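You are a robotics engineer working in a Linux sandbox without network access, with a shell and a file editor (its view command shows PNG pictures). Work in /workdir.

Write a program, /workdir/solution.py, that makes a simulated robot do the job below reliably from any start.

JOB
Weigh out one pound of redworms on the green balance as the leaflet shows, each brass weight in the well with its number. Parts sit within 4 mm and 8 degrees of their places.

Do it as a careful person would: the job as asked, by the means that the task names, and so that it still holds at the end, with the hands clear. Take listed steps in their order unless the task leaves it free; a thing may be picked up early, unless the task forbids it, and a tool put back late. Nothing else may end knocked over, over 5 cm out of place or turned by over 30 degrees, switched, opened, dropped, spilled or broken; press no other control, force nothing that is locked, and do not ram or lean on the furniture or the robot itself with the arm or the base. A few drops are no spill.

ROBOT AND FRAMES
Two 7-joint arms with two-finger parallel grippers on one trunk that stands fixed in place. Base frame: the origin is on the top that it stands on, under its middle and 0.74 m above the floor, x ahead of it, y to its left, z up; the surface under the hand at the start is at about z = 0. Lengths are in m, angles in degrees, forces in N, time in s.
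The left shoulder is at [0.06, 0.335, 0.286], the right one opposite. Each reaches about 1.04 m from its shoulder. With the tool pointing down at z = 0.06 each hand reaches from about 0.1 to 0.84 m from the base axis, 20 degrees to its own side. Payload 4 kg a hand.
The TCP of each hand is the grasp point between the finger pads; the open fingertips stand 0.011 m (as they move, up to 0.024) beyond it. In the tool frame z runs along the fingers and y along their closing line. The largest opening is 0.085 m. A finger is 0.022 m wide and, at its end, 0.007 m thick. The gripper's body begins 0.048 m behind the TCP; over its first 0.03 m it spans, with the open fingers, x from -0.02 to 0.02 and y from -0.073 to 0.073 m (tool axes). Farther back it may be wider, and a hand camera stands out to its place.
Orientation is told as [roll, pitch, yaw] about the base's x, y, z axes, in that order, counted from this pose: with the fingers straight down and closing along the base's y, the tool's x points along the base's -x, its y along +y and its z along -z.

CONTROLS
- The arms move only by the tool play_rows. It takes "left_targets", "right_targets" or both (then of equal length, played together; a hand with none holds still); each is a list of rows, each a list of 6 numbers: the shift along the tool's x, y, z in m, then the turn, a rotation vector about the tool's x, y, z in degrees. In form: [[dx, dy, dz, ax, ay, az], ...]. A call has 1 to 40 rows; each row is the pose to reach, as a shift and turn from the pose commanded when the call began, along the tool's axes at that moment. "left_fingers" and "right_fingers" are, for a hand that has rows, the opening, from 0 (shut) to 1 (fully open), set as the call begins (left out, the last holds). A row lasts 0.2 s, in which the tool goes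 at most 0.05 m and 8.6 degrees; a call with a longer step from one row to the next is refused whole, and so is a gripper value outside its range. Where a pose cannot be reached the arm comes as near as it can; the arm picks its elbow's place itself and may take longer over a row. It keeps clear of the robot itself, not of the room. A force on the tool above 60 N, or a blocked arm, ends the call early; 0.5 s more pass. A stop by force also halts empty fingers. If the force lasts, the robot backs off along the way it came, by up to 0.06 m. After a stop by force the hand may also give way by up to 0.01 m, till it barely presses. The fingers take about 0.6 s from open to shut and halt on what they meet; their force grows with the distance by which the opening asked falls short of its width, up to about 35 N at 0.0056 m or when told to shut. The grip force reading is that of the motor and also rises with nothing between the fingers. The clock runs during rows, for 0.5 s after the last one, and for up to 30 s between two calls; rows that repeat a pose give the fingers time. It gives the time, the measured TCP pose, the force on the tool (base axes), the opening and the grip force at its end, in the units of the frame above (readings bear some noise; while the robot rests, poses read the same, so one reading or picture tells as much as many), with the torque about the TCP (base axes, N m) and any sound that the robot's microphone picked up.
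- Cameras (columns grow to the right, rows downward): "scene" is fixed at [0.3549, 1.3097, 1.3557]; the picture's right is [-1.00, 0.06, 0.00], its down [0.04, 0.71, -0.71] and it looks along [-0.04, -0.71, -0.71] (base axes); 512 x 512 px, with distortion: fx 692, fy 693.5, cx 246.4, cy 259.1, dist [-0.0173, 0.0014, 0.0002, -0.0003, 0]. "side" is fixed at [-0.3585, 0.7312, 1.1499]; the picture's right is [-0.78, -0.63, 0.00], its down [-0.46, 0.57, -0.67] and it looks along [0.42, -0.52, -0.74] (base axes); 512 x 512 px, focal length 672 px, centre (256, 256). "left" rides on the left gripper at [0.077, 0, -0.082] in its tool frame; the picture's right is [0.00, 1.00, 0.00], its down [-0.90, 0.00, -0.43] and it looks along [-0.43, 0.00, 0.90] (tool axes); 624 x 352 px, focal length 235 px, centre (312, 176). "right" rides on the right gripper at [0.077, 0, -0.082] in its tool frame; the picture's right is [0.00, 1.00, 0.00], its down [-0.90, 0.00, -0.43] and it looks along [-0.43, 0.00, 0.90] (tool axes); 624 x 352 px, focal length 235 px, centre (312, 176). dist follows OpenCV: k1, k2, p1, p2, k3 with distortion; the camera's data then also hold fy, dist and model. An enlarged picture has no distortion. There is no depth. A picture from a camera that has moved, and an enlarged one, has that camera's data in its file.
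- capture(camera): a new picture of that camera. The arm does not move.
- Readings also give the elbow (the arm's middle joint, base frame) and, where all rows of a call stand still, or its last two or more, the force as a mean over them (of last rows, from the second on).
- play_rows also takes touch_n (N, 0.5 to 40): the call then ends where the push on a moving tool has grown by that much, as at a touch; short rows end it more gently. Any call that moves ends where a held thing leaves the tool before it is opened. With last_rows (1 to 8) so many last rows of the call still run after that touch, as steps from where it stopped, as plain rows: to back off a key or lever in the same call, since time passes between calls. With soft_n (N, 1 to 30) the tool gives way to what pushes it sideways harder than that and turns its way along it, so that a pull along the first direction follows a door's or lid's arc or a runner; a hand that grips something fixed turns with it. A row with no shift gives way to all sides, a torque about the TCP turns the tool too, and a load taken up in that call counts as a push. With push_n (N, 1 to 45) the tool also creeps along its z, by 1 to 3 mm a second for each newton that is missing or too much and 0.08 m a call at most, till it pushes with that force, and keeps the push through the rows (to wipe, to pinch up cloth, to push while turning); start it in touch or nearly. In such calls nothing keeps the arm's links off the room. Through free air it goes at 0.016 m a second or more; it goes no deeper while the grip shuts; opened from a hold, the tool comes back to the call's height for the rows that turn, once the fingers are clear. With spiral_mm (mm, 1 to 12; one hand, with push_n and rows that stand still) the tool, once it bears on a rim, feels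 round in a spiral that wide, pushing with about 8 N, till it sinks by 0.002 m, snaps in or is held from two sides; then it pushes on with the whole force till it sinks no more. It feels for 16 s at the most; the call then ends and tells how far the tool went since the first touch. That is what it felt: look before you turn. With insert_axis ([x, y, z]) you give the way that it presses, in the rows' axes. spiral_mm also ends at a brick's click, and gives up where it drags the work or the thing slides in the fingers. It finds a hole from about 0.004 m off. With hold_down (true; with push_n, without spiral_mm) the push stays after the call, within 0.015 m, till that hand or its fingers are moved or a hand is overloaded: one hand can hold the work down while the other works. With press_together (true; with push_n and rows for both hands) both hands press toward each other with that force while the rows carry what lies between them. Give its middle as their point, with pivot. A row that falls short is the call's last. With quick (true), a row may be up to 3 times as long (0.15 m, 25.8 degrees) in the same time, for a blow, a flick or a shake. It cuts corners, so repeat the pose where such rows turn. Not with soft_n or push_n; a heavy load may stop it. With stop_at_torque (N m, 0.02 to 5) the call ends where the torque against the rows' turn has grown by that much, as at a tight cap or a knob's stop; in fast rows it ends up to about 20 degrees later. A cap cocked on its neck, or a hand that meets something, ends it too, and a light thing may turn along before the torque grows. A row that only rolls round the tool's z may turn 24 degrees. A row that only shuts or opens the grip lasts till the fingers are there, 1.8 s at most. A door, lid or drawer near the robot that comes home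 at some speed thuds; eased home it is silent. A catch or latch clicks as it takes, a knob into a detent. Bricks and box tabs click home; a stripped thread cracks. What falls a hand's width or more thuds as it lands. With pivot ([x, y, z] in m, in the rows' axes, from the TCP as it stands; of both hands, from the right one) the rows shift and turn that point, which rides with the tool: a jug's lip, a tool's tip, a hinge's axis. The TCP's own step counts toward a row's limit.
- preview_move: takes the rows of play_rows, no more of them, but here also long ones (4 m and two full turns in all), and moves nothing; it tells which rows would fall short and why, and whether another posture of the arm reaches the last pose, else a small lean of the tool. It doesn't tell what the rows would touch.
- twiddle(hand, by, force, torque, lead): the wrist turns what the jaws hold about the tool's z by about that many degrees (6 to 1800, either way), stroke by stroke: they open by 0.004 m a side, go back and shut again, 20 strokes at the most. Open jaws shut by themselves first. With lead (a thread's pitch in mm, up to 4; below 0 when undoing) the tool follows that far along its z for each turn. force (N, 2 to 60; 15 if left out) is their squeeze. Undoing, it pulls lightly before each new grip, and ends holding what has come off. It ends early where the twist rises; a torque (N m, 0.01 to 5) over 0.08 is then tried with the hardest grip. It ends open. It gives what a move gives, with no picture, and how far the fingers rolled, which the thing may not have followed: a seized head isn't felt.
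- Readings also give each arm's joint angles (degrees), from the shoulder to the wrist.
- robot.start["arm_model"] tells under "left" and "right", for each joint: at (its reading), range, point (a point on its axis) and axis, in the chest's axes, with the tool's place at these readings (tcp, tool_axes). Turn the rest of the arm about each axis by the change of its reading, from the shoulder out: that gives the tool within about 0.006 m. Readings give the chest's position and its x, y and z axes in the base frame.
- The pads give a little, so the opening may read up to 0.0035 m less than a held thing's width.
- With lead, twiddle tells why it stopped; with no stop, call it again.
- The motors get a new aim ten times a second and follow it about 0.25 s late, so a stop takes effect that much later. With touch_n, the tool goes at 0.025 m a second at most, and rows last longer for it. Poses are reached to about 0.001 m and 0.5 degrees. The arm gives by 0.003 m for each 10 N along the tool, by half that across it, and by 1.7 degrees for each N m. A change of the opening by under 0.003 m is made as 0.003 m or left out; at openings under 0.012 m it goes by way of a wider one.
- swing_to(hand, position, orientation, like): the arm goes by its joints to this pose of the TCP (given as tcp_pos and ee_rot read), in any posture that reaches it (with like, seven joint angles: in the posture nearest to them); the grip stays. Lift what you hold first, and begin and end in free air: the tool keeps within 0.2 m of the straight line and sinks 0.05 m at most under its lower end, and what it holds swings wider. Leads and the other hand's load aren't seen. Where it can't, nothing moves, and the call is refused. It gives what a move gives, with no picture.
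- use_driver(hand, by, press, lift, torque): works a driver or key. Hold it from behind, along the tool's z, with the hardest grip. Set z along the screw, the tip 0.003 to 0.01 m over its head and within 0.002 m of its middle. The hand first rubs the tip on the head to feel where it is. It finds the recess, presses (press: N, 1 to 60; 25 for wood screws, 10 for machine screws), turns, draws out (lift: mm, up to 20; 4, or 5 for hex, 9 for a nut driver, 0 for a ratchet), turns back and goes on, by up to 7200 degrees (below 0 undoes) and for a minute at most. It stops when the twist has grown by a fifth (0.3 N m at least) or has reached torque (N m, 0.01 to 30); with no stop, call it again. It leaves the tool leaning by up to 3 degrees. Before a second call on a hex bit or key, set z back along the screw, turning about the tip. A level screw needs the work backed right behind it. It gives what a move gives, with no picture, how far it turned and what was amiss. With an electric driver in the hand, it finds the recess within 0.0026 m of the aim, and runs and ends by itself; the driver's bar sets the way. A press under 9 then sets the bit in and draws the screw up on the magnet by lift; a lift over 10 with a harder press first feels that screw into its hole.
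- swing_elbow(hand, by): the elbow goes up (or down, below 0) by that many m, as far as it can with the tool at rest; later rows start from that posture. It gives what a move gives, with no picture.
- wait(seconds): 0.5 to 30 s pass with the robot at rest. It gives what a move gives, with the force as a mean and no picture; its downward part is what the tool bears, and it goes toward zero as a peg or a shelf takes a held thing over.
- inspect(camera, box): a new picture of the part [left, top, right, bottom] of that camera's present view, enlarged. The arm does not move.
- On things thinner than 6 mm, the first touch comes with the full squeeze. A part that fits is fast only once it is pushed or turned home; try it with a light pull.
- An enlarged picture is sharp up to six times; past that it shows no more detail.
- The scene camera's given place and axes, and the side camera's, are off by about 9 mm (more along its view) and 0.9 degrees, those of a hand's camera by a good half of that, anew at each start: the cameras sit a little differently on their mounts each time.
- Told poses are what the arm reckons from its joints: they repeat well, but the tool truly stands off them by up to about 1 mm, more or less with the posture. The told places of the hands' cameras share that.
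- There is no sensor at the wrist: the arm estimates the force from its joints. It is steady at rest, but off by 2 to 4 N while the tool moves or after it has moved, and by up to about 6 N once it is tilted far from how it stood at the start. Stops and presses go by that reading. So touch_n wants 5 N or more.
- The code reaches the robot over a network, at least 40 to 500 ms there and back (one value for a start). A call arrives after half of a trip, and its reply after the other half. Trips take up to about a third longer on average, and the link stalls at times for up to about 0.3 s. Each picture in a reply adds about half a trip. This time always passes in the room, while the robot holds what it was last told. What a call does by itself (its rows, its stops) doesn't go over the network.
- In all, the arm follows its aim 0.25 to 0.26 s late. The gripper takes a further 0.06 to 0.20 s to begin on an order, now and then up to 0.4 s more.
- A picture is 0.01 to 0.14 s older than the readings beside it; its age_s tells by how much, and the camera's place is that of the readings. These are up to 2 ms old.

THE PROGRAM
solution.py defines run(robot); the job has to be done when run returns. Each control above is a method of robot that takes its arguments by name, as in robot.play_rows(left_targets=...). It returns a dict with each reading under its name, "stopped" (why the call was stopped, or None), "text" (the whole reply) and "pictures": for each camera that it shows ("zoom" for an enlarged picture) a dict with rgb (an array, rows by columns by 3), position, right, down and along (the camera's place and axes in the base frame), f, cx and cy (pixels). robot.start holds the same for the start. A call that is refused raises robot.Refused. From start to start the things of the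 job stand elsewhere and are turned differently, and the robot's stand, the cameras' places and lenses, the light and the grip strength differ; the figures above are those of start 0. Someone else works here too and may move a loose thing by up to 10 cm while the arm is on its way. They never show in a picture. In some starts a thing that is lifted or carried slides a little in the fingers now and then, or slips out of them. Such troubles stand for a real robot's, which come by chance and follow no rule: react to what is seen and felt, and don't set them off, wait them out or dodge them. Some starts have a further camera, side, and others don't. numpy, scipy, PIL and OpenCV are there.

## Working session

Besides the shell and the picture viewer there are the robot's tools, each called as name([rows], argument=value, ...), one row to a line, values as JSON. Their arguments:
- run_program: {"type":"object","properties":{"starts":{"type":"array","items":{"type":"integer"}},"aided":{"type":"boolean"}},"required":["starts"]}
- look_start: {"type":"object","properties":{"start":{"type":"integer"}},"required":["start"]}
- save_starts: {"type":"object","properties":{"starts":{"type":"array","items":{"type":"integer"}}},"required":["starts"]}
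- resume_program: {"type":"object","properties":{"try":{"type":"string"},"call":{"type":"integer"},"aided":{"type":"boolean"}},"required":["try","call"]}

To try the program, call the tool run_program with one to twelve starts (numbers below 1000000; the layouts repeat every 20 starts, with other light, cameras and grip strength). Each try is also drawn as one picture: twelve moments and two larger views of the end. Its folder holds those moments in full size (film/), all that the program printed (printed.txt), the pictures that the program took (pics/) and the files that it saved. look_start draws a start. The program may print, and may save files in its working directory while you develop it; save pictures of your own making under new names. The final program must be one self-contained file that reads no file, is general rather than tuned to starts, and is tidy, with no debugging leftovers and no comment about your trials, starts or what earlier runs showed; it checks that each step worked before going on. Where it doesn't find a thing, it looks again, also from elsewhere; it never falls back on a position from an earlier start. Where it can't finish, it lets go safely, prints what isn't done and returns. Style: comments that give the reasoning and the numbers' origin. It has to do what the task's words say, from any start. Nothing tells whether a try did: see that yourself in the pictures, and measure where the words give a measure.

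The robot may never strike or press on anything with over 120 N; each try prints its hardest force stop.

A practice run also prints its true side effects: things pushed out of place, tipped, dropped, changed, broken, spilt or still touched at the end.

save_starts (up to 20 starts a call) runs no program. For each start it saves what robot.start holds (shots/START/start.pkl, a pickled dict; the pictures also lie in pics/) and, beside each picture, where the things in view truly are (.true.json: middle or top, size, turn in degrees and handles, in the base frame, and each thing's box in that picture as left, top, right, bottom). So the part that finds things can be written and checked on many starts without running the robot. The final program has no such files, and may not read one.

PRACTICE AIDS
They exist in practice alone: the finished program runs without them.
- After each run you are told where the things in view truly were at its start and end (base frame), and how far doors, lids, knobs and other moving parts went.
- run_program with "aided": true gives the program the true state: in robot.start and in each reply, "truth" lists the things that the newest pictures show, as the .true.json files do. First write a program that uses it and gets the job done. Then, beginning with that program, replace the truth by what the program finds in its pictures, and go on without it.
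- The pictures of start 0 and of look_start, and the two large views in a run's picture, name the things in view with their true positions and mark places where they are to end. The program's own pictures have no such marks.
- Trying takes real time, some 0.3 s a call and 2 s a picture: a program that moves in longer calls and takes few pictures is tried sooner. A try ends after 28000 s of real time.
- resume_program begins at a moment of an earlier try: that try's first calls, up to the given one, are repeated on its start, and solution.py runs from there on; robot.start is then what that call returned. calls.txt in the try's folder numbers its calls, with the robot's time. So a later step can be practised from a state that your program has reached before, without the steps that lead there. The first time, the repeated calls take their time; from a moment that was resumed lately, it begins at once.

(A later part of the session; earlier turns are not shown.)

```bash
cd /workdir; cat src/00_head.py src/10_geometry.py src/20_shapes.py src/30_camera.py
```

```text
from collections import namedtuple
from functools import lru_cache
from itertools import product

import cv2
import numpy as np
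from scipy.spatial.transform import Rotation

# ----------------------------------------------------------------------------
# Rigid motions and convex solids
# ----------------------------------------------------------------------------
X, Y, Z = np.eye(3)


def rigid(shift=(0, 0, 0), turn=(0, 0, 0)):
    """Pose from a shift and a rotation vector in radians."""
    pose = np.eye(4)
    pose[:3, :3] = cv2.Rodrigues(np.asarray(turn, float))[0]
    pose[:3, 3] = shift
    return pose


def spin(axis, degrees):
    return rigid(turn=np.asarray(axis) * np.radians(degrees))


def inv(pose):
    back = np.eye(4)
    back[:3, :3] = pose[:3, :3].T
    back[:3, 3] = -pose[:3, :3].T @ pose[:3, 3]
    return back


def carry(pose, points):
    """Points given in a pose's frame, told in the frame that holds the pose."""
    return np.asarray(points) @ pose[:3, :3].T + pose[:3, 3]


def twist(pose):
    """The reverse of rigid(), as one vector of six."""
    return np.r_[pose[:3, 3], Rotation.from_matrix(pose[:3, :3]).as_rotvec()]


def unit(v):
    return v / np.maximum(np.linalg.norm(v, axis=-1, keepdims=True), 1e-12)


def angle(a, b):
    return np.degrees(np.arccos(np.clip(unit(a) @ unit(b), -1, 1)))


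def tilt(pose):
    return angle(pose[:3, 2], Z)


def heading(pose):
    return np.degrees(np.arctan2(pose[1, 0], pose[0, 0]))


def aligned(a, b):
    """The least turn that takes direction a to direction b."""
    axis = np.cross(a, b)
    if np.linalg.norm(axis) < 1e-9:
        axis = np.cross(a, X if abs(a[0]) < 0.9 else Y)
    return spin(unit(axis), angle(a, b))


def turned_about(pose, point, turn):
    return rigid(point) @ turn @ rigid(-np.asarray(point)) @ pose


def shifted(poses, back=0.0, up=0.0):
    """Tool poses drawn back along their own z and raised."""
    out = np.array(poses)
    out[..., :3, 3] += up * Z - back * out[..., :3, 2]
    return out


def blend(a, b, share):
    step = twist(inv(a) @ b) * share
    return a @ rigid(step[:3], step[3:])


# A convex solid is an array of planes (nx, ny, nz, d), inside where all n.p < d.
def box(x, y, z):
    return np.array([[-1, 0, 0, -x[0]], [1, 0, 0, x[1]], [0, -1, 0, -y[0]],
                     [0, 1, 0, y[1]], [0, 0, -1, -z[0]], [0, 0, 1, z[1]]], float)


def cone(z0, r0, z1, r1, x=0.0, y=0.0, sides=20):
    a = np.arange(sides) * 2 * np.pi / sides
    n = unit(np.c_[np.cos(a), np.sin(a), np.full(sides, (r0 - r1) / (z1 - z0))])
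    on = np.c_[x + r0 * np.cos(a), y + r0 * np.sin(a), np.full(sides, z0)]
    planes = np.r_[np.c_[n, (n * on).sum(1)], [[0, 0, -1, -z0], [0, 0, 1, z1]]]
    # A flat cone has a sharp rim, beside which distance() would err far low; an upright wall blunts it.
    wide = max(r0, r1)
    return np.r_[planes, cone(z0, wide, z1, wide, x, y, sides)] if 2 * abs(r0 - r1) > z1 - z0 else planes


def placed(solid, pose):
    n = solid[:, :3] @ pose[:3, :3].T
    return np.c_[n, solid[:, 3] + n @ pose[:3, 3]]


def distance(solid, points):
    """How far points lie outside a solid. It errs low at corners, the safe side."""
    return (points @ solid[:, :3].T - solid[:, 3]).max(-1)


def hidden(solids, eye, points, slack=0.0005):
    """Which points the solids, shrunk by slack, hide from the eye."""
    out = np.zeros(len(points), bool)
    for solid in solids:
        room = solid[:, 3] - slack - solid[:, :3] @ eye
        rate = (points - eye) @ solid[:, :3].T
        t = room / np.where(np.abs(rate) < 1e-12, 1e-12, rate)
        enter = np.where(rate < -1e-12, t, 0).max(1)
        leave = np.where(rate < -1e-12, 1, t).min(1)
        out |= np.maximum(enter, 0) < np.minimum(leave, 1)
    return out


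# ----------------------------------------------------------------------------
# The things of the job. Each frame has its origin in the middle of the foot,
# z up. Sizes are the parts' own, measured in enlarged pictures.
# ----------------------------------------------------------------------------
def line(a, b, step):
    """Points along an edge, each with its direction: rows of six."""
    a, b = np.array(a, float), np.array(b, float)
    n = max(1, round(np.linalg.norm(b - a) / step))
    return np.c_[a + (np.arange(n)[:, None] + 0.5) / n * (b - a), np.tile(unit(b - a), (n, 1))]


def loop(corners, step):
    return np.concatenate([line(a, b, step) for a, b in zip(corners, np.roll(corners, 1, 0))])


def oblong(hx, hy, z, step, x=0.0):
    return loop([(x - hx, -hy, z), (x + hx, -hy, z), (x + hx, hy, z), (x - hx, hy, z)], step)


def ring(r, z, step, x=0.0, y=0.0):
    a = np.linspace(0, 2 * np.pi, max(8, round(2 * np.pi * r / step)), endpoint=False)
    return np.c_[x + r * np.cos(a), y + r * np.sin(a), z + 0 * a, -np.sin(a), np.cos(a), 0 * a]


def flanks(eye, z0, r0, z1, r1, step):
    """The two lines along which the eye grazes a cone."""
    r = r0 + (r1 - r0) * (eye[2] - z0) / (z1 - z0)
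    half = np.arccos(np.clip(r / max(np.hypot(*eye[:2]), 1e-9), -1, 1))
    return np.concatenate([
        line((r0 * np.cos(a), r0 * np.sin(a), z0), (r1 * np.cos(a), r1 * np.sin(a), z1), step)
        for a in np.arctan2(eye[1], eye[0]) + np.array([-half, half])])


class Shape:
    """solids: what it fills. shell: points on its outside. edges(eye): what a picture shows.

    grips: the round stretches that fingers can take, as (z from, z to, diameter).
    face: the plane, as a pose, whose edges are searched for in the first pictures.
    gaudy: those of its solids that could be taken for brass or worms.
    turns: the turns about z, in degrees, after which it is the same thing in the same place.
    """
    round = clear = False
    grips = gaudy = ()
    turns = (0,)

    def finish(self, shell):
        self.shell = np.concatenate(shell)[:, :3]
        self.middle = (self.shell.min(0) + self.shell.max(0)) / 2
        self.radius = np.linalg.norm(self.shell - self.middle, axis=1).max()

    def edges(self, eye):
        return self.creases


class Round(Shape):
    """A solid of revolution: a stack of cones (z0, r0, z1, r1)."""
    round, turns = True, range(0, 360, 15)

    def __init__(self, name, colour, stack, rings, grips, step, filling=None):
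        self.name, self.colour, self.stack, self.grips, self.step = name, colour, stack, grips, step
        self.clear = filling is not None  # the colour is that of a filling behind a clear wall
        self.solids = self.gaudy = [cone(*part, sides=24) for part in stack]
        self.creases = np.concatenate([ring(r, z, step) for z, r in rings])
        self.coloured = [np.array([ring(r0, z0, r0 / 3), ring(r1, z1, r1 / 3)])[..., :3]
                         for z0, r0, z1, r1 in ([filling] if self.clear else stack)]
        self.finish([ring(r0 + (r1 - r0) * t, z0 + (z1 - z0) * t, r0 / 2)
                     for z0, r0, z1, r1 in stack for t in np.linspace(0, 1, 2 + int((z1 - z0) / 0.012))])

    def edges(self, eye):
        return np.concatenate([self.creases] + [flanks(eye, *part, self.step) for part in self.stack])


def weight(ounces, r, h):
    """A body of radius r and height h under the neck and knob that all weights share."""
    neck, knob, bevel, top = 0.0047, 0.00793, 0.001, h + 0.018
    stack = [(0, r - bevel, bevel, r), (bevel, r, h, r), (h, r, h + 0.003, neck), (h + 0.003, neck, h + 0.009, neck),
             (h + 0.009, knob, top - bevel, knob), (top - bevel, knob, top, knob - bevel)]
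    rings = [(0, r - bevel), (bevel, r), (h, r), (h + 0.009, knob), (top - bevel, knob), (top, knob - bevel)]
    return Round(f"{ounces} oz weight", "brass", stack, rings,
                 [(bevel, h, 2 * r), (h + 0.009, top - bevel, 2 * knob)], 0.001)


EIGHT, FOUR, TWO = weight(8, 0.01746, 0.0248), weight(4, 0.01389, 0.0177), weight(2, 0.01087, 0.0114)
WEIGHTS = (EIGHT, FOUR, TWO)
CUP = Round("cup of redworms", "red", [(0, 0.0236, 0.0672, 0.0278)], [(0, 0.0236), (0.0672, 0.0278)],
            [(0.015, 0.064, 0.055)], 0.002, filling=(0.002, 0.022, 0.061, 0.025))


class Tray(Shape):
    """A square slab with four wells, a post to lift it by and a foot that fits its pan."""
    HALF, UNDER, FLOOR, TOP, PITCH = 0.064, 0.012, 0.016, 0.024, 0.032
    POST = (TOP, 0.007, 0.062, 0.007)
    grips = [(TOP, 0.062, 0.014)]

    def __init__(self, name, colour, foot, wells, turns):
        self.name, self.colour, self.tint, self.turns = name, colour, colour, turns
        self.face = rigid(self.TOP * Z)
        self.wells = [(i * self.PITCH, j * self.PITCH, r) for i, j, r in wells]
        side = (-self.HALF, self.HALF)
        self.solids = [box(side, side, (self.UNDER, self.TOP)), cone(*self.POST),
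                       box((-foot[0], foot[0]), (-foot[1], foot[1]), (0, self.UNDER))]
        self.creases = np.concatenate(
            [oblong(self.HALF, self.HALF, self.TOP, 0.003), oblong(self.HALF, self.HALF, self.UNDER, 0.006),
             ring(0.0065, 0.0617, 0.003)] + [ring(r, self.TOP, 0.003, x, y) for x, y, r in self.wells])
        self.finish([oblong(self.HALF, self.HALF, z, 0.012) for z in (self.UNDER, self.TOP)]
                    + [oblong(*foot, 0, 0.015), ring(0.007, 0.062, 0.01)])

    def edges(self, eye):
        return np.concatenate([self.creases, flanks(eye, *self.POST, 0.004)])

    def seat(self, x, y):
        return rigid((x, y, self.FLOOR))


# Seen from the dial's face, as in the leaflet: 8 oz back left, 4 oz back right, 2 oz in front.
PLATE = Tray("black weight plate", "black", (0.0517, 0.0397),
             [(-1, 1, 0.01875), (1, 1, 0.01525), (-1, -1, 0.0123), (1, -1, 0.0123)], (0,))
HOLDER = Tray("white cup holder", "white", (0.0457, 0.0457),
              [(-1, 1, 0.0257), (1, 1, 0.0257), (-1, -1, 0.0257), (1, -1, 0.0257)], (0, 90, 180, 270))


class Balance(Shape):
    """x runs from the left pan to the right one; the dial faces -y. lean is the right pan's rise."""
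    name, colour, tint = "green balance", "green", "white"
    ARM, FLOOR, RIM, UNDER, WALL = 0.085, 0.077, 0.0853, 0.073, 0.0031
    TRAVEL = 0.003  # the beam stops at 2 degrees
    PANS = {-1: (0.0532, 0.0412), 1: (0.0472, 0.0472)}  # inner half sizes

    def __init__(self, lean=0.0):
        self.lean, self.face = lean, rigid(self.RIM * Z)
        self.solids = [box((-0.135, 0.135), (-0.052, 0.052), (0, 0.013)),
                       box((-0.11, 0.11), (-0.028, 0.028), (0.013, 0.035)),
                       box((-0.02, 0.02), (-0.028, 0.028), (0.035, 0.058)),
                       box((-0.005, 0.005), (0.005, 0.015), (0.058, 0.107)),
                       box((-0.017, 0.017), (0.0098, 0.0142), (0.107, 0.138))]
        self.gaudy = [box((-0.05, 0.05), (-0.034, 0.034), (0.013, 0.056)), self.solids[-1]]  # pins, nameplate, dial
        creases = [oblong(0.1348, 0.0518, 0.0125, 0.008), oblong(0.1342, 0.0512, 0, 0.012),
                   oblong(0.017, 0.0022, 0.138, 0.004) + [0, 0.012, 0, 0, 0, 0]]
        for side, (ix, iy) in self.PANS.items():
            x, up, ox, oy = side * self.ARM, side * lean, ix + self.WALL, iy + self.WALL
            tall = (self.UNDER + up, self.RIM + up)
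            self.solids += [box((x - ox, x + ox), (-oy, oy), (tall[0], self.FLOOR + up))]
            self.solids += [box((x - ox, x + ox), y, tall) for y in ((-oy, -iy), (iy, oy))]
            self.solids += [box(s, (-oy, oy), tall) for s in ((x - ox, x - ix), (x + ix, x + ox))]
            creases += [oblong(ix, iy, self.RIM + up, 0.005, x), oblong(ix, iy, self.FLOOR + up, 0.005, x),
                        oblong(ox, oy, self.RIM + up, 0.005, x), oblong(ox, oy, self.UNDER + up, 0.005, x)]
        self.creases = np.concatenate(creases)
        self.finish([self.creases[::5]])

    def seat(self, x, y):
        return rigid((x, y, self.FLOOR + np.sign(x) * self.lean))


class Board(Shape):
    name, colour, tint = "board", "wood", "wood"
    HALF, THICK = (0.17, 0.1425), 0.009

    def __init__(self):
        hx, hy = self.HALF
        self.face = rigid(self.THICK * Z)
        self.solids = [box((-hx, hx), (-hy, hy), (0, self.THICK))]
        self.creases = oblong(hx, hy, self.THICK, 0.008)
        self.finish([self.creases[::4]])


class Leaflet(Shape):
    """A card that leans back on its stand. Its frame lies as the base's; it faces -x."""
    name, colour, tint = "leaflet", "white", "white"
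    FOOT, HEAD, HALF = np.array([-0.0965, 0, 0]), np.array([0.055, 0, 0.265]), 0.21

    def __init__(self):
        front = unit(np.cross(self.HEAD - self.FOOT, Y))
        self.face = rigid((self.FOOT + self.HEAD) / 2) @ aligned(Z, front)
        self.solids = [np.r_[box((-0.0965, 0.0965), (-self.HALF, self.HALF), (0, 0.265)),
                             [np.r_[front, front @ self.FOOT]]]]
        self.gaudy, wide = self.solids, self.HALF * Y
        self.creases = loop([self.FOOT - wide, self.FOOT + wide, self.HEAD + wide, self.HEAD - wide], 0.008)
        self.finish([self.creases[::4], oblong(0.0965, self.HALF, 0, 0.05)])


class Floor(Shape):
    """What shows past the bench's left end and near edge, in the leaflet's frame. Parts of it are yellowish."""
    name = "floor"

    def __init__(self):
        far, below = (-3, 3), (-0.1, -0.04)
        self.solids = self.gaudy = [box(far, (0.7, 3), below), box((-3, -0.7), far, below)]
        self.finish([oblong(3, 3, -0.1, 1)])


BOARD, LEAFLET, FLOOR = Board(), Leaflet(), Floor()
BALANCE, *TIPPED = [Balance(lean * Balance.TRAVEL) for lean in (0, -1, 1)]


class Thing:
    """A shape at a pose in the base frame."""

    def __init__(self, shape, pose):
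        self.shape, self.pose = shape, pose

    @property
    def middle(self):
        return carry(self.pose, self.shape.middle)

    @property
    def shell(self):
        return carry(self.pose, self.shape.shell)

    @property
    def solids(self):
        return [placed(solid, self.pose) for solid in self.shape.solids]


# ----------------------------------------------------------------------------
# Pictures
# ----------------------------------------------------------------------------
def camera_pose(picture):
    pose = rigid(picture["position"])
    pose[:3, :3] = Rotation.from_matrix(np.c_[picture["right"], picture["down"], picture["along"]]).as_matrix()
    return pose


def ramp(value, low, high):
    return np.clip((value - low) / (high - low), 0, 1)


def sample(image, uv):
    """The image's values at pixel places; zero outside it."""
    flat = np.asarray(uv, np.float32).reshape(-1, 2)
    padded = np.resize(flat, (len(flat) // 1000 + 1, 1000, 2))  # remap wants a map of modest sides
    values = cv2.remap(image, padded, None, cv2.INTER_LINEAR).reshape(-1, *image.shape[2:])
    return values[:len(flat)].reshape(*np.shape(uv)[:-1], *image.shape[2:])


def chroma(rgb):
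    """log(red / green), log(green / blue) and the green level. The 4 keeps grain in the dark down."""
    r, g, b = cv2.split(cv2.GaussianBlur(rgb, (0, 0), 0.7) + 4)
    return np.log(r / g), np.log(g / b), g


class Camera:
    """A hand's camera: where it is said to sit on the tool, how far that is off, and its colour cast."""
    # The mounts are off by "a good half" of 9 mm and 0.9 degrees, more along the view.
    DOUBT = np.r_[0.004, 0.004, 0.009, np.radians([0.4, 0.4, 0.4])]

    def __init__(self, start, hand):
        picture = start["pictures"][hand]
        self.told = inv(tool_pose(start, hand)) @ camera_pose(picture)
        self.f, self.centre = picture["f"], np.array([picture["cx"], picture["cy"]])
        self.size = np.array(picture["rgb"].shape[1::-1])
        self.error = np.eye(4)
        self.cast = (0.0, 0.0)

    @property
    def mount(self):
        return self.told @ self.error

    def balance_white(self, views):
        """The bench is grey and fills more of the pictures than anything else does."""
        u, v, g = (np.concatenate([c[::3, ::3].ravel() for c in channel])
                   for channel in zip(*(chroma(view.rgb) for view in views)))
        pale = (g > 70) & (g < 215) & (u + v < 0.45)
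        count, us, vs = np.histogram2d(u[pale], v[pale], 70, [[-0.3, 0.4], [-0.3, 0.4]])
        i, j = np.unravel_index(cv2.GaussianBlur(count, (0, 0), 1.5).argmax(), count.shape)
        self.cast = (float(us[i]) + 0.005, float(vs[j]) + 0.005)


class View:
    """A picture with the pose from which it was taken."""
    # The tool stands off its told pose by up to 1 mm, differently in each posture.
    DOUBT = np.r_[0.0004, 0.0004, 0.0004, np.radians([0.07, 0.07, 0.07])]

    def __init__(self, camera, picture, width):
        self.camera, self.rgb = camera, picture["rgb"].astype(np.float32)
        self.f, self.centre = picture["f"], np.array([picture["cx"], picture["cy"]]) - 0.5
        self.size = np.array(self.rgb.shape[1::-1])
        self.told, self.error = camera_pose(picture), np.eye(4)
        self.tool = self.told @ inv(camera.told)
        self.fingers = [placed(solid, self.tool) for solid in finger_solids(width)]
        self.colour, self.outline = lru_cache(self.colour), lru_cache(self.outline)

    @property
    def pose(self):
        return self.told @ self.camera.error @ self.error

    @property
    def eye(self):
        return self.pose[:3, 3]

    def project(self, points):
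        """Pixel places. What lies behind the camera lands far outside the picture."""
        seen = carry(inv(self.pose), points)
        return np.clip(seen[..., :2] / np.maximum(seen[..., 2:], 1e-4) * self.f + self.centre, -2e4, 2e4)

    def inside(self, uv, margin=0):
        return ((uv >= margin) & (uv <= self.size - 1 - margin)).all(-1)

    def scale(self, point):
        """Pixels to the metre at that point."""
        return self.f / max(carry(inv(self.pose), point)[2], 0.02)

    def colour(self, name):
        """How much each pixel looks like that stuff, from 0 to 1.

        Against the grey bench, in (u, v) of chroma(): the boards lie at (0.14, 0.23), brass
        from (0, 0.4) to (0.5, 2), worms from (0.4, 0) to (1.2, 0.5), the balance at (-0.4, 0.25).
        """
        u, v, g = chroma(self.rgb)
        u, v = u - self.camera.cast[0], v - self.camera.cast[1]
        if name == "brass":
            return ramp(v - u, 0.25, 0.45) * ramp(u + (g / 400) ** 2, 0.04, 0.12)
        if name == "red":
            return ramp(u - v, 0.12, 0.3) * ramp(u, 0.15, 0.3) * ramp(g * np.exp(u), 20, 35)
        if name == "green":
            return ramp(-u, 0.15, 0.3) * ramp(-u - v, -0.2, -0.05)
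        wood = ramp(u + v, 0.15, 0.25) * ramp(-np.abs(v - u - 0.12), -0.3, -0.2) * ramp(g, 40, 70)
        if name == "wood":
            return wood
        # Black and white are told by their level against the pale surfaces round about.
        pale = ramp(g, 50, 80) * ramp(-np.abs(v - u), -0.3, -0.2)
        small = cv2.resize(np.dstack([g * pale, pale]), None, fx=0.125, fy=0.125, interpolation=cv2.INTER_AREA)
        small = cv2.GaussianBlur(small, (0, 0), 8)
        level = g / cv2.resize(small[..., 0] / (small[..., 1] + 1e-6) + 1, tuple(self.size))
        grey = ramp(-np.hypot(u, v), -0.3, -0.18)
        return grey * ramp(-level, -0.7, -0.5) if name == "black" else grey * (1 - wood) * ramp(level, 0.95, 1.15)

    def outline(self, shape, pose, gaudy):
        """The pixels that a shape covers (None: the fingers), with 2 mm to spare. pose comes as bytes, to be cached."""
        step = 4
        j, i = np.meshgrid(*(np.arange(step / 2 - 0.5, n, step) for n in self.size))
        rays = unit(np.dstack([(np.dstack([j, i]) - self.centre) / self.f, np.ones(i.shape)])) @ self.pose[:3, :3].T
        mask, solids = np.ones(i.shape, bool), self.fingers
        if shape:
            pose = np.frombuffer(pose).reshape(4, 4)
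            mask = np.linalg.norm(np.cross(rays, carry(pose, shape.middle) - self.eye), axis=2) < shape.radius + 0.01
            solids = [placed(solid, pose) for solid in (shape.gaudy if gaudy else shape.solids)]
        mask[mask] = hidden(solids, self.eye, self.eye + 2 * rays[mask], -0.002)
        return mask

    def free(self, known, gaudy=True):
        """1 where the picture shows neither the fingers nor a known thing (or its gaudy parts), else 0."""
        masks = [self.outline(None, None, False)] + [self.outline(t.shape, t.pose.tobytes(), gaudy) for t in known]
        return cv2.resize(1 - np.any(masks, 0).astype(np.float32), tuple(self.size))
```

```bash
cd /workdir; cat src/40_kinematics.py src/45_room.py src/50_arm.py src/55_look.py
```

```text
# ----------------------------------------------------------------------------
# Kinematics, from robot.start["arm_model"]
# ----------------------------------------------------------------------------
HANDS = ("left", "right")
# The tool's axes at orientation [0, 0, 0]: fingers down, closing along y.
FINGERS_DOWN = np.diag([-1.0, 1.0, -1.0, 1.0])


def tool_pose(reply, hand):
    pose = np.eye(4)
    pose[:3, :3] = Rotation.from_euler("xyz", reply[hand + "_ee_rot"], degrees=True).as_matrix()
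    pose[:3, 3] = reply[hand + "_tcp_pos"]
    return pose @ FINGERS_DOWN


def turns(axis, radians):
    """Rotation matrices about one axis for an array of angles."""
    k = np.cross(np.eye(3), axis)
    radians = radians[:, None, None]
    return np.eye(3) + np.sin(radians) * k + (1 - np.cos(radians)) * (k @ k)


class Chain:
    """One arm. Postures are rows of seven angles in degrees."""

    def __init__(self, start, hand):
        model = start["arm_model"][hand]
        chest = rigid(start["chest position"])
        chest[:3, :3] = np.array(start["chest axes"]).T
        self.at = np.array(model["at"])
        self.range = np.array(model["range"])
        self.points = carry(chest, model["point"])
        self.axes = unit(np.array(model["axis"]) @ chest[:3, :3].T)
        self.tool = rigid(carry(chest, model["tcp"]))
        self.tool[:3, :3] = Rotation.from_matrix(
            chest[:3, :3] @ np.array(model["tool_axes"]).T).as_matrix()
        # With all joints at zero the arm stands straight up, its axes along
        # z, y, z, y, z, y, z: that gives the lengths and signs for solve().
        tool, points, axes = (a[0] for a in self.forward(np.zeros((1, 7))))
        self.signs = np.sign(axes.sum(1))
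        self.straight = tool[:3, :3]
        self.shoulder = np.r_[points[0, :2], points[1, 2]]
        self.upper, self.fore = points[3, 2] - points[1, 2], points[5, 2] - points[3, 2]
        self.hand = tool[2, 3] - points[5, 2]

    def forward(self, q):
        """For each posture: the tool's pose, and each joint's point and axis."""
        n = len(q)
        r, p = np.tile(np.eye(3), (n, 1, 1)), np.zeros((n, 3))
        points, axes = np.empty((n, 7, 3)), np.empty((n, 7, 3))
        for j in range(7):
            points[:, j], axes[:, j] = r @ self.points[j] + p, r @ self.axes[j]
            r = r @ turns(self.axes[j], np.radians(q[:, j] - self.at[j]))
            p = points[:, j] - r @ self.points[j]
        tool = np.tile(np.eye(4), (n, 1, 1))
        tool[:, :3, :3], tool[:, :3, 3] = r @ self.tool[:3, :3], r @ self.tool[:3, 3] + p
        return tool, points, axes

    def pose(self, q):
        return self.forward(np.array([q], float))[0][0]

    def follow(self, q, poses, steps=4):
        """The postures nearest to q that reach the poses, and which of them do."""
        q = np.array(q, float)
        for step in range(steps + 1):
            tool, points, axes = self.forward(q)
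            off = poses[:, :3, :3] @ tool[:, :3, :3].transpose(0, 2, 1)
            miss = np.c_[poses[:, :3, 3] - tool[:, :3, 3],
                         0.3 * Rotation.from_matrix(off).as_rotvec()]
            if step == steps:
                return q, np.linalg.norm(miss, axis=1) < 0.001
            jac = np.concatenate([np.cross(axes, tool[:, None, :3, 3] - points), 0.3 * axes], 2)
            gram = jac.transpose(0, 2, 1) @ jac + 1e-5 * np.eye(6)
            q += np.degrees(np.clip(jac @ np.linalg.solve(gram, miss[..., None]), -0.3, 0.3)[..., 0])

    def slack(self, q):
        """Degrees left to the nearest joint limit."""
        return np.minimum(q - self.range[:, 0], self.range[:, 1] - q).min(-1)

    def solve(self, poses, swivels=(0, -25, 25, -50, 50)):
        """Postures for the poses, and the index of the pose that each one reaches.

        The third joint is set to each swivel (0 keeps the elbow up); shoulder,
        elbow and wrist then follow as for ball joints, and follow() takes up
        the centimetre by which the real links are set off sideways.
        """
        index = np.repeat(np.arange(len(poses)), len(swivels))
        poses = poses[index]
        t3 = np.radians(np.tile(swivels, len(poses) // len(swivels)))
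        w = poses[:, :3, 3] - self.hand * poses[:, :3, 2] - self.shoulder
        cos4 = ((w ** 2).sum(1) - self.upper ** 2 - self.fore ** 2) / (2 * self.upper * self.fore)
        t4 = np.arccos(np.clip(cos4, -1, 1))
        bent = self.fore * np.sin(t4)
        out = np.sqrt(np.maximum((w[:, :2] ** 2).sum(1) - (bent * np.sin(t3)) ** 2, 0))
        t1 = np.arctan2(w[:, 1], w[:, 0]) - np.arctan2(bent * np.sin(t3), out)
        t2 = np.arctan2(out, w[:, 2]) - np.arctan2(bent * np.cos(t3), self.upper + self.fore * np.cos(t4))
        arm = turns(Z, t1) @ turns(Y, t2) @ turns(Z, t3) @ turns(Y, t4)
        m = arm.transpose(0, 2, 1) @ poses[:, :3, :3] @ self.straight.T
        # Of the wrist's two solutions, the one that stays clear of the fifth joint's limits.
        side = np.where(m[:, 0, 2] > -0.7 * np.hypot(m[:, 0, 2], m[:, 1, 2]), 1, -1)
        t5 = np.arctan2(side * m[:, 1, 2], side * m[:, 0, 2])
        t6 = side * np.arccos(np.clip(m[:, 2, 2], -1, 1))
        t7 = np.arctan2(side * m[:, 2, 1], -side * m[:, 2, 0])
        q = (np.degrees(np.c_[t1, t2, t3, t4, t5, t6, t7]) * self.signs + 180) % 360 - 180
        near = (np.abs(cos4) < 1) & (self.slack(q) > -5)
        if not near.any():
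            return np.zeros((0, 7)), np.zeros(0, int)
        q, reached = self.follow(q[near], poses[near], 3)
        good = reached & (self.slack(q) > 0)
        return q[good], index[near][good]


# ----------------------------------------------------------------------------
# Clearance: the arm and hand as balls, everything else as convex solids
# ----------------------------------------------------------------------------
FULL_OPENING = 0.085
PAD_HALF, PAD_LENGTH, PAD_THICK = 0.011, 0.0375, 0.0075
AMPLE = 0.03  # more clearance than this counts for no more


def fingertip(width):
    """How far the tips stand beyond the TCP: they ride on links 57.5 mm long."""
    return np.sqrt(0.0575 ** 2 - (width / 2 - 0.0057) ** 2) - 0.033


def knuckles(width):
    """(y, z) of a finger's inner and outer pin, and of the pins that their links hang from."""
    a, tip = width / 2, fingertip(width)
    return np.array([[a + 0.008, tip - 0.0445], [a + 0.026, tip - 0.051],
                     [0.013, -0.0775], [0.062, -0.062 - 0.3 * width]])


@lru_cache(maxsize=None)
def hand_balls(width):
    """Rows of (x, y, z, radius) in the tool frame that cover the hand at this opening."""
    a, tip = width / 2, fingertip(width)
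    inner, outer, inner_top, outer_top = knuckles(width)
    r = PAD_THICK / 2
    finger = [(x, a + 0.0105, tip - 0.011 - 0.006 * k, 0.0035) for x in (-0.004, 0.004) for k in range(6)]
    finger += [(x, a + r, tip - r - 0.005 * k, r)
               for x in np.linspace(r - PAD_HALF, PAD_HALF - r, 4) for k in range(7)]
    finger += [(x, y, tip, 0) for x in (-PAD_HALF, 0, PAD_HALF) for y in (a, a + PAD_THICK)]
    finger += [(x, *p, 0.007) for x in (-0.008, 0.008) for p in np.linspace(inner, outer, 3)]
    finger += [(x, *p, 0.007) for x in (-0.013, 0.013) for p in np.linspace(inner, inner_top, 6)[1:]]
    finger += [(x, *p, 0.009) for x in (-0.011, 0.011) for p in np.linspace(outer, outer_top, 4)[1:]]
    finger += [(0, 0.01, -0.063, 0.016), (0, 0.028, -0.085, 0.018), (0.052, 0.03, -0.15, 0.028)]
    # The body, the camera with its bracket, and the small box opposite.
    body = [(0, 0, z, 0.048) for z in (-0.138, -0.175, -0.215, -0.255)]
    body += [(0.082, 0, -0.099, 0.026), (0.05, 0, -0.115, 0.018), (0.052, 0, -0.15, 0.028),
             (-0.04, 0, -0.094, 0.023)]
    finger = np.array(finger)
    return np.r_[finger, finger * [1, -1, 1, 1], body]


def finger_solids(width):
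    """What of the fingers stands in their own camera's view, in the tool frame."""
    a, tip = width / 2, fingertip(width)
    spans = [(PAD_HALF, a, a + PAD_THICK, tip - PAD_LENGTH, tip),
             (0.008, a + PAD_THICK, a + 0.014, tip - 0.04, tip - 0.006),
             (0.016, a + 0.001, a + 0.034, -0.06, tip - 0.037), (0.02, 0, 0.073, -0.09, -0.046)]
    return [box((-hx, hx), sorted((s * y0, s * y1)), (z0, z1))
            for hx, y0, y1, z0, z1 in spans for s in (-1, 1)]


def link_balls(points):
    """Balls along the upper arm and forearm, for each posture's joint points."""
    shoulder, elbow, wrist = points[:, 1, None], points[:, 3, None], points[:, 5, None]
    t = np.linspace(0.2, 1, 5)[None, :, None]
    centres = np.concatenate([shoulder + t * (elbow - shoulder), elbow + t * (wrist - elbow)], 1)
    return centres, np.array([0.06, 0.055, 0.055, 0.06, 0.075, 0.06, 0.05, 0.05, 0.055, 0.065])


def spread(poses, balls):
    """The balls' centres at each of the poses."""
    return balls[:, :3] @ poses[:, :3, :3].transpose(0, 2, 1) + poses[:, None, :3, 3]


class Room:
    """All that the arms must not run into."""
    # The bench is 1.4 m wide and stands in a corner, under a shelf, with the leaflet at its
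    # back, in the middle. These bounds are counted from the leaflet, with 2 cm to spare.
    RIGHT_WALL, LEFT_END, BACK_WALL, SHELF_FRONT, SHELF_UNDER = -0.68, 0.68, 0.09, -0.16, 0.68
    COLUMN, SELF_MARGIN = 0.046, 0.010  # an arm's foot, and how far the robot keeps off itself

    def __init__(self, shoulders):
        self.things = []
        # Hands travel above this height, so that a thing that is not where it is believed to be
        # comes to no harm: first above the balance's dial, once that is found above the cups.
        self.travel = 0.14
        self.columns = [cone(0, self.COLUMN, s[2], self.COLUMN, s[0], s[1]) for s in shoulders]
        self.shoulders = np.array(shoulders)
        # The camera mast between the arms: foot, clamp, and a pole that leans back.
        pole = placed(cone(0, 0.025, 0.9, 0.025, sides=8), rigid(0.1 * Z) @ spin(Y, -14))
        self.mast = [cone(0, 0.048, 0.08, 0.048), box((-0.12, 0.078), (-0.032, 0.032), (0.06, 0.115)), pole]
        self.set_bounds(None)

    def set_bounds(self, leaflet):
        """Until the leaflet is seen, only the space close in front of the arms counts as free."""
        if leaflet is None:
            self.x_max, self.y_min, self.y_max, shelf = 0.7, -0.46, 0.75, 0.46
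            self.span = (-0.5, 0.6)
            unseen = [placed(LEAFLET.solids[0], rigid((0.61, y, 0))) for y in (-0.2, 0.1, 0.4)]
        else:
            x, y = leaflet.pose[:2, 3]
            self.x_max, shelf = x + self.BACK_WALL, x + self.SHELF_FRONT
            self.y_min, self.y_max, unseen = y + self.RIGHT_WALL, y + self.LEFT_END, []
            self.span = (self.y_min, self.y_max)
        far = (-2, 2)
        self.walls = unseen + [box((self.x_max, 2), far, far), box(far, (-2, self.y_min), far),
                               box(far, (self.y_max, 2), (-2, 0.3)), box((shelf, 2), far, (self.SHELF_UNDER, 2))]

    def gap(self, centres, radii, skip=(), columns=True, floor=0.0):
        """The least clearance of each row of balls."""
        gaps = np.minimum(centres[..., 2] - radii - floor, AMPLE)
        # Each row's bounding ball spares the test against what is far off.
        middles = centres.mean(1)
        reach = (np.linalg.norm(centres - middles[:, None], axis=2) + radii).max(1) + AMPLE
        solids = [(solid, 0) for solid in self.walls + self.mast]
        solids += [(solid, self.SELF_MARGIN) for solid in self.columns if columns]
        for solid, margin in solids:
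            rows = np.flatnonzero(distance(solid, middles) < reach + margin)
            gaps[rows] = np.minimum(gaps[rows], distance(solid, centres[rows]) - radii - margin)
        for thing in self.things:
            if thing in skip:
                continue
            rows = np.flatnonzero(np.linalg.norm(middles - thing.middle, axis=1) < reach + thing.shape.radius)
            i, j = np.nonzero(np.linalg.norm(centres[rows] - thing.middle, axis=2)
                              < thing.shape.radius + radii + AMPLE)
            i = rows[i]
            for solid in thing.solids if len(i) else ():
                gaps[i, j] = np.minimum(gaps[i, j], distance(solid, centres[i, j]) - radii[j])
        return gaps.min(1)

    def blockers(self, skip=()):
        """The solids that can hide a thing from a camera."""
        return self.columns + self.mast + [s for t in self.things if t not in skip for s in t.solids]


# ----------------------------------------------------------------------------
# An arm: its state, its clearance and its moves
# ----------------------------------------------------------------------------
class Setback(Exception):
    """A move or step did not go as planned. doubted: things that may not be where they were believed to be."""

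    def __init__(self, reason, *doubted):
        super().__init__(reason)
        self.doubted = doubted


class Arm:
    TRANSIT = 0.02  # clearance asked of a swing, whose way is known less well than that of rows

    def __init__(self, robot, name, chain, room):
        self.robot, self.name, self.chain, self.room = robot, name, chain, room
        self.camera, self.other = Camera(robot.start, name), None
        self.lag = np.eye(4)  # from the pose that the last picture told to the one that was asked
        self.held, self.grip = None, None  # the thing in the fingers, and its pose in the tool frame
        self.read(robot.start)

    def read(self, reply, aim=None):
        """Readings bear noise of about 0.4 mm, so a pose that was reached is kept as it was asked."""
        self.q = np.array(reply[self.name + "_joint angles"])
        self.width = reply[self.name + "_width"]
        self.force = np.array(reply[self.name + "_contact_force"])
        self.pose = tool_pose(reply, self.name)
        miss = twist(inv(aim) @ self.pose) if aim is not None else np.ones(6)
        reached = not reply["stopped"] and np.linalg.norm(miss[:3]) < 0.004 and np.linalg.norm(miss[3:]) < 0.03
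        if reached:
            self.pose = aim
        if self.held:
            self.held.pose = self.pose @ self.grip
            if self.width < 0.004:  # the thinnest part of anything is a weight's neck, 9 mm
                lost, self.held = self.held, None
                raise Setback(f"the {lost.shape.name} slipped out of the fingers", lost)
        return reached

    def look(self, thing=None, spare=0.0):
        """A picture from the hand's camera, enlarged to the thing and that much round it."""
        picture = None
        if thing:
            seen = carry(inv(self.pose @ self.camera.mount), thing.shell)
            depth = np.maximum(seen[:, 2:], 0.02)
            uv, margin = seen[:, :2] / depth * self.camera.f + self.camera.centre, spare * self.camera.f / depth
            corners = np.clip([(uv - margin).min(0), (uv + margin).max(0)], 0, self.camera.size).astype(int)
            part = (corners[1] - corners[0]) / self.camera.size
            if part.min() > 0.02 and part.max() < 0.9:
                picture = self.robot.inspect(camera=self.name, box=corners.ravel().tolist())["pictures"]["zoom"]
        view = View(self.camera, picture or self.robot.capture(camera=self.name)["pictures"][self.name], self.width)
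        self.lag = inv(view.tool) @ self.pose
        return view

    # -- clearance ------------------------------------------------------------
    def balls(self):
        balls = hand_balls(round(self.width, 3))
        if self.held:
            balls = np.r_[balls, np.c_[carry(self.grip, self.held.shape.shell), np.zeros(len(self.held.shape.shell))]]
        return balls

    def hand_gap(self, poses, balls, skip=(), floor=0.0):
        return self.room.gap(spread(poses, balls), balls[:, 3], [self.held, *skip], floor=floor)

    def body(self, q, balls):
        """Centres and radii of the large balls of hand and arm."""
        tool, points, _ = self.chain.forward(q)
        links, radii = link_balls(points)
        large = np.r_[balls[balls[:, 3] > 0.02], [[0, 0, -0.035, 0.08]]]
        return np.concatenate([links, spread(tool, large)], 1), np.r_[radii, large[:, 3]]

    def arm_gap(self, q, balls):
        """Clearance of the links from the room, and of links and hand from the rest of the robot."""
        mine, radii = self.body(q, balls)
        gap = self.room.gap(mine[:, :10], radii[:10], [self.held], columns=False)
        theirs, their_radii = self.other.body(self.other.q[None], self.other.balls())
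        theirs = np.r_[theirs[0], self.other.chain.shoulder - [0 * Z, 0.1 * Z, 0.2 * Z]]
        their_radii = np.r_[their_radii, 0.07, 0.05, 0.05]
        apart = np.linalg.norm(mine[:, :, None] - theirs, axis=3) - radii[:, None] - their_radii
        own = np.concatenate([np.tile(self.chain.shoulder, (len(q), 1, 1)), mine[:, :3]], 1)
        folded = np.linalg.norm(mine[:, 9:, None] - own[:, None], axis=3) - radii[9:, None] - 0.06
        return np.minimum(gap, np.minimum(apart.min((1, 2)), folded.min((1, 2))) - Room.SELF_MARGIN)

    def gap(self, q, floor=0.0):
        balls = self.balls()
        return np.minimum(self.hand_gap(self.chain.forward(q)[0], balls, floor=floor), self.arm_gap(q, balls))

    def effort(self, q, start=None):
        """A cost for reaching postures: travel, a swivelled elbow, a straight wrist, near limits."""
        travel = np.abs(q - (self.q if start is None else start)) @ [1, 1, 0.7, 0.7, 0.5, 0.5, 0.4]
        return (travel / 400 + np.abs(q[:, 2]) / 150 + np.maximum(25 - np.abs(q[:, 5]), 0) / 25
                + np.maximum(12 - self.chain.slack(q), 0) / 12)

    # -- ways through free air ------------------------------------------------
    def clear_between(self, a, b, need, floor=0.0):
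        q = np.linspace(a, b, 2 + int(np.abs(b - a).max() / 1.5))
        return self.gap(q[::6], floor).min() >= need and self.gap(q, floor).min() >= need

    def raised(self, q, height):
        """The postures that lift the tool from q, leaning it upright on the way if need be."""
        pose = self.chain.pose(q)
        outward = unit((pose[:3, 3] - self.chain.shoulder) * [1, 1, 0])
        for away in (0, 0.5, 1):
            up, reached = self.chain.follow([q], (rigid(height * (Z + away * outward)) @ pose)[None], 6)
            if reached[0] and self.chain.slack(up)[0] > 1:
                return up[0]
        return q

    def route(self, goal):
        """Postures to swing through to the goal: straight if free, else over the top, else round."""
        start = self.q
        needs = np.minimum(self.gap(np.array([start, goal])), self.TRANSIT) - 0.001
        # If an end is in a narrow place, the way to it may be as narrow, but only if no wider one is found.
        for need in dict.fromkeys([self.TRANSIT - 0.001, max(needs.min(), 0.002)]):
            for h0, h1 in ((0, 0), (0.05, 0), (0, 0.05), (0.06, 0.06), (0.12, 0.04), (0.04, 0.12),
                           (0.12, 0.12), (0.2, 0.1), (0.1, 0.2), (0.2, 0.2)):
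                a = self.raised(start, h0) if h0 else start
                b = self.raised(goal, h1) if h1 else goal
                if (self.clear_between(a, b, need, self.room.travel + self.TRANSIT - need)
                        and self.clear_between(start, a, needs[0]) and self.clear_between(b, goal, needs[1])):
                    return [a, b, goal]
        return self.detour(start, goal, needs)

    def detour(self, start, goal, needs):
        """Grows a tree of free swings from each end, through random postures, until they meet."""
        rng = np.random.default_rng(0)
        trees = [[[start]], [[goal]]]
        low, high = np.minimum(start, goal) - 35, np.maximum(start, goal) + 35
        for turn in range(400):
            side = turn % 2
            aim = np.clip(rng.uniform(low, high), *(self.chain.range + [3, -3]).T)
            way = min(trees[side], key=lambda w: np.abs(w[-1] - aim).sum())
            aim = way[-1] + (aim - way[-1]) * rng.uniform(0.15, 0.7)
            if self.gap(aim[None], self.room.travel)[0] < self.TRANSIT or not self.clear_between(way[-1], aim, needs[side]):
                continue
            trees[side].append(way + [aim])
            back = min(trees[1 - side], key=lambda w: np.abs(w[-1] - aim).sum())
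            if self.clear_between(aim, back[-1], needs[1 - side]):
                way = way + [aim] + back[::-1]
                return (way[::-1] if side else way)[1:]
        raise Setback(f"no free way for the {self.name} arm")

    def reaches(self, goal):
        try:
            return bool(self.route(goal))
        except Setback:
            return False

    def go(self, goal, pose=None):
        """Swings to a posture; pose is the exact one that it stands for."""
        way = self.route(goal)
        for i, q in enumerate(way):
            # Swings of at most 70 degrees stay near the straight line, as swing_to demands.
            # The last joint only spins the tool.
            span = np.abs(q - self.q) * [1, 1, 1, 1, 1, 1, 0.4]
            last = i == len(way) - 1
            if not last and (np.abs(q - self.q).max() < 1 or np.array_equal(q, goal)):
                continue
            stops = np.linspace(self.q, q, 2 + int(span.max() / 70))[1:]
            for k, stop in enumerate(stops):
                exact = last and pose is not None and k == len(stops) - 1
                self.swing(stop, pose if exact else self.chain.pose(stop))

    def visit(self, poses):
        """Goes to the easiest of the poses that is free. Tells whether there was one."""
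        q, index = self.chain.solve(np.array(poses))
        free = np.flatnonzero(self.gap(q) > 0.01) if len(q) else []
        if len(free):
            best = free[(self.effort(q[free]) + index[free]).argmin()]
            self.go(q[best], poses[index[best]])
        return len(free) > 0

    def park(self):
        """Out of the other arm's way: to its own side, as far as the wall allows, and well above the bench."""
        side = np.sign(self.chain.shoulder[1])
        spot = np.array([0.3, max(0.55 * side, self.room.y_min + 0.14), 0.34])
        if np.linalg.norm(self.pose[:3, 3] - spot) > 0.01:
            if not self.visit([rigid(spot) @ spin(Z, side * yaw) @ FINGERS_DOWN for yaw in (170, 130, 90)]):
                raise Setback(f"no room to park the {self.name} arm")

    def swing(self, q, pose):
        turn = Rotation.from_matrix((pose @ FINGERS_DOWN)[:3, :3]).as_euler("xyz", degrees=True)
        try:
            reply = self.robot.swing_to(hand=self.name, position=pose[:3, 3].tolist(),
                                        orientation=turn.tolist(), like=q.tolist())
        except self.robot.Refused:
            between = np.linspace(self.q, q, 3 + int(np.abs(q - self.q).max() / 10))[1:-1]
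            if not self.move([*self.chain.forward(between)[0], pose], step=0.03):
                raise Setback(f"the {self.name} arm could not swing there")
            return
        if not self.read(reply, pose):
            raise Setback(f"the {self.name} arm stopped on its way: {reply['stopped']}")

    # -- straight moves -------------------------------------------------------
    def rows(self, poses, step):
        rows, at = [], self.pose
        for pose in poses:
            change = twist(inv(at) @ pose)
            n = int(max(np.linalg.norm(change[:3]) / step, np.degrees(np.linalg.norm(change[3:])) / 6)) + 1
            rows += [twist(inv(self.pose) @ blend(at, pose, k / n)) for k in range(1, n + 1)]
            at = pose
        return [[*row[:3].tolist(), *np.degrees(row[3:]).tolist()] for row in rows]

    def move(self, poses, step=0.012, **options):
        """Straight lines through the poses, step metres a row. Tells whether it got there."""
        rows = self.rows(poses, step)
        if len(rows) > 40:
            half = len(poses) // 2
            first = poses[:half] if half else [blend(self.pose, poses[0], 0.5)]
            return self.move(first, step, **options) and self.move(poses[half:], step, **options)
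        return self.read(self.robot.play_rows(**{self.name + "_targets": rows}, **options), poses[-1])

    def set_fingers(self, width):
        """Five rows at rest give the fingers their 0.6 s and the delay before they begin."""
        reply = self.robot.play_rows(**{self.name + "_targets": [[0] * 6] * 5,
                                        self.name + "_fingers": float(np.clip(width / FULL_OPENING, 0, 1))})
        self.read(reply, self.pose)

    def open(self):
        """Opens the fingers wide, out of the camera's view, after rising as far as that takes."""
        if self.width < FULL_OPENING - 0.005:
            for up in (0, 0.03, 0.06, 0.1):
                pose = shifted(self.pose, 0, up)
                if self.hand_gap(pose[None], hand_balls(FULL_OPENING))[0] > 0.005:
                    break
            if up:
                self.move([pose])
            self.set_fingers(FULL_OPENING)


# ----------------------------------------------------------------------------
# Where to look from
# ----------------------------------------------------------------------------
def survey_poses(side, turn):
    """Poses from which a hand's camera sees its half of the bench from all round. Each turn gives others."""
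    stations = [(0.37, 0.30, -15, 0), (0.35, 0, 90, 10), (0.36, 0.12, 140, 0), (0.33, 0.35, 180, 0), (0.33, 0.55, 150, 10)]
    aside = 0.05 * np.sign(turn) * np.array([np.cos(2 * turn), np.sin(2 * turn), 0])
    return [rigid(aside + [x, side * y, 0.32]) @ spin(Z, side * (yaw + 50 * turn)) @ spin(Y, pitch) @ FINGERS_DOWN
            for x, y, yaw, pitch in stations]


def viewpoints(arm, thing, slant, unlike, farther=0.0):
    """Postures from which the arm's camera sees the thing well, the best first.

    slant: the wanted angle of the line of sight from the vertical. unlike: camera poses to differ from.
    """
    mount, poses, cost = arm.camera.mount, [], []
    ranges = 0.21 + 0.9 * thing.shape.radius + farther + np.array([0, 0.04, 0.08])
    for yaw, pitch, roll in product(range(0, 360, 15), (-30, -15, 0, 15, 30), (-25, 0, 25)):
        tool = spin(Z, yaw) @ spin(Y, pitch) @ spin(X, roll) @ FINGERS_DOWN
        camera = tool @ mount
        sight = camera[:3, :3] @ unit(Z - 0.15 * Y)  # a little above the picture's centre, clear of the fingers
        off = abs(angle(sight, -Z) - slant)
        if off < 25:
            alike = sum(max(0, 1 - np.linalg.norm(twist(inv(c) @ camera)[3:]) / 1.6)
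                        + max(0, 1 - angle(sight, thing.middle - c[:3, 3]) / 50) for c in unlike)
            for k, reach in enumerate(ranges):
                poses.append(rigid(thing.middle - reach * sight - camera[:3, 3]) @ tool)
                cost.append(off / 25 + 0.2 * k + abs(roll) / 100 + abs(pitch) / 150 + 1.5 * alike)
    poses, cost = np.array(poses), np.array(cost)
    q, index = arm.chain.solve(poses, (0, -30, 30))
    cost = cost[index] + arm.effort(q)
    blockers, own = arm.room.blockers([thing]), finger_solids(arm.width)
    shell = thing.shell[::max(1, len(thing.shape.shell) // 40)] + 0.003 * Z  # a little up, off what it stands on
    found = []
    for batch in np.array_split(np.argsort(cost), len(cost) // 40 + 1):
        if len(batch) == 0 or (found and cost[batch[0]] > min(c for c, _ in found)):
            break
        for i in batch[arm.gap(q[batch], arm.room.travel) >= Arm.TRANSIT]:
            tool = poses[index[i]]
            lost = hidden(blockers, (tool @ mount)[:3, 3], shell)
            lost |= hidden(own, mount[:3, 3], carry(inv(tool), shell), -0.003)
            seen = carry(inv(tool @ mount), shell)
            lost |= (np.abs(seen[:, :2]) / seen[:, 2:] * arm.camera.f > 0.47 * arm.camera.size).any(1)
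            found.append((cost[i] + 5 * lost.mean(), i))
    return [q[i] for _, i in sorted(found)[:4]]
```

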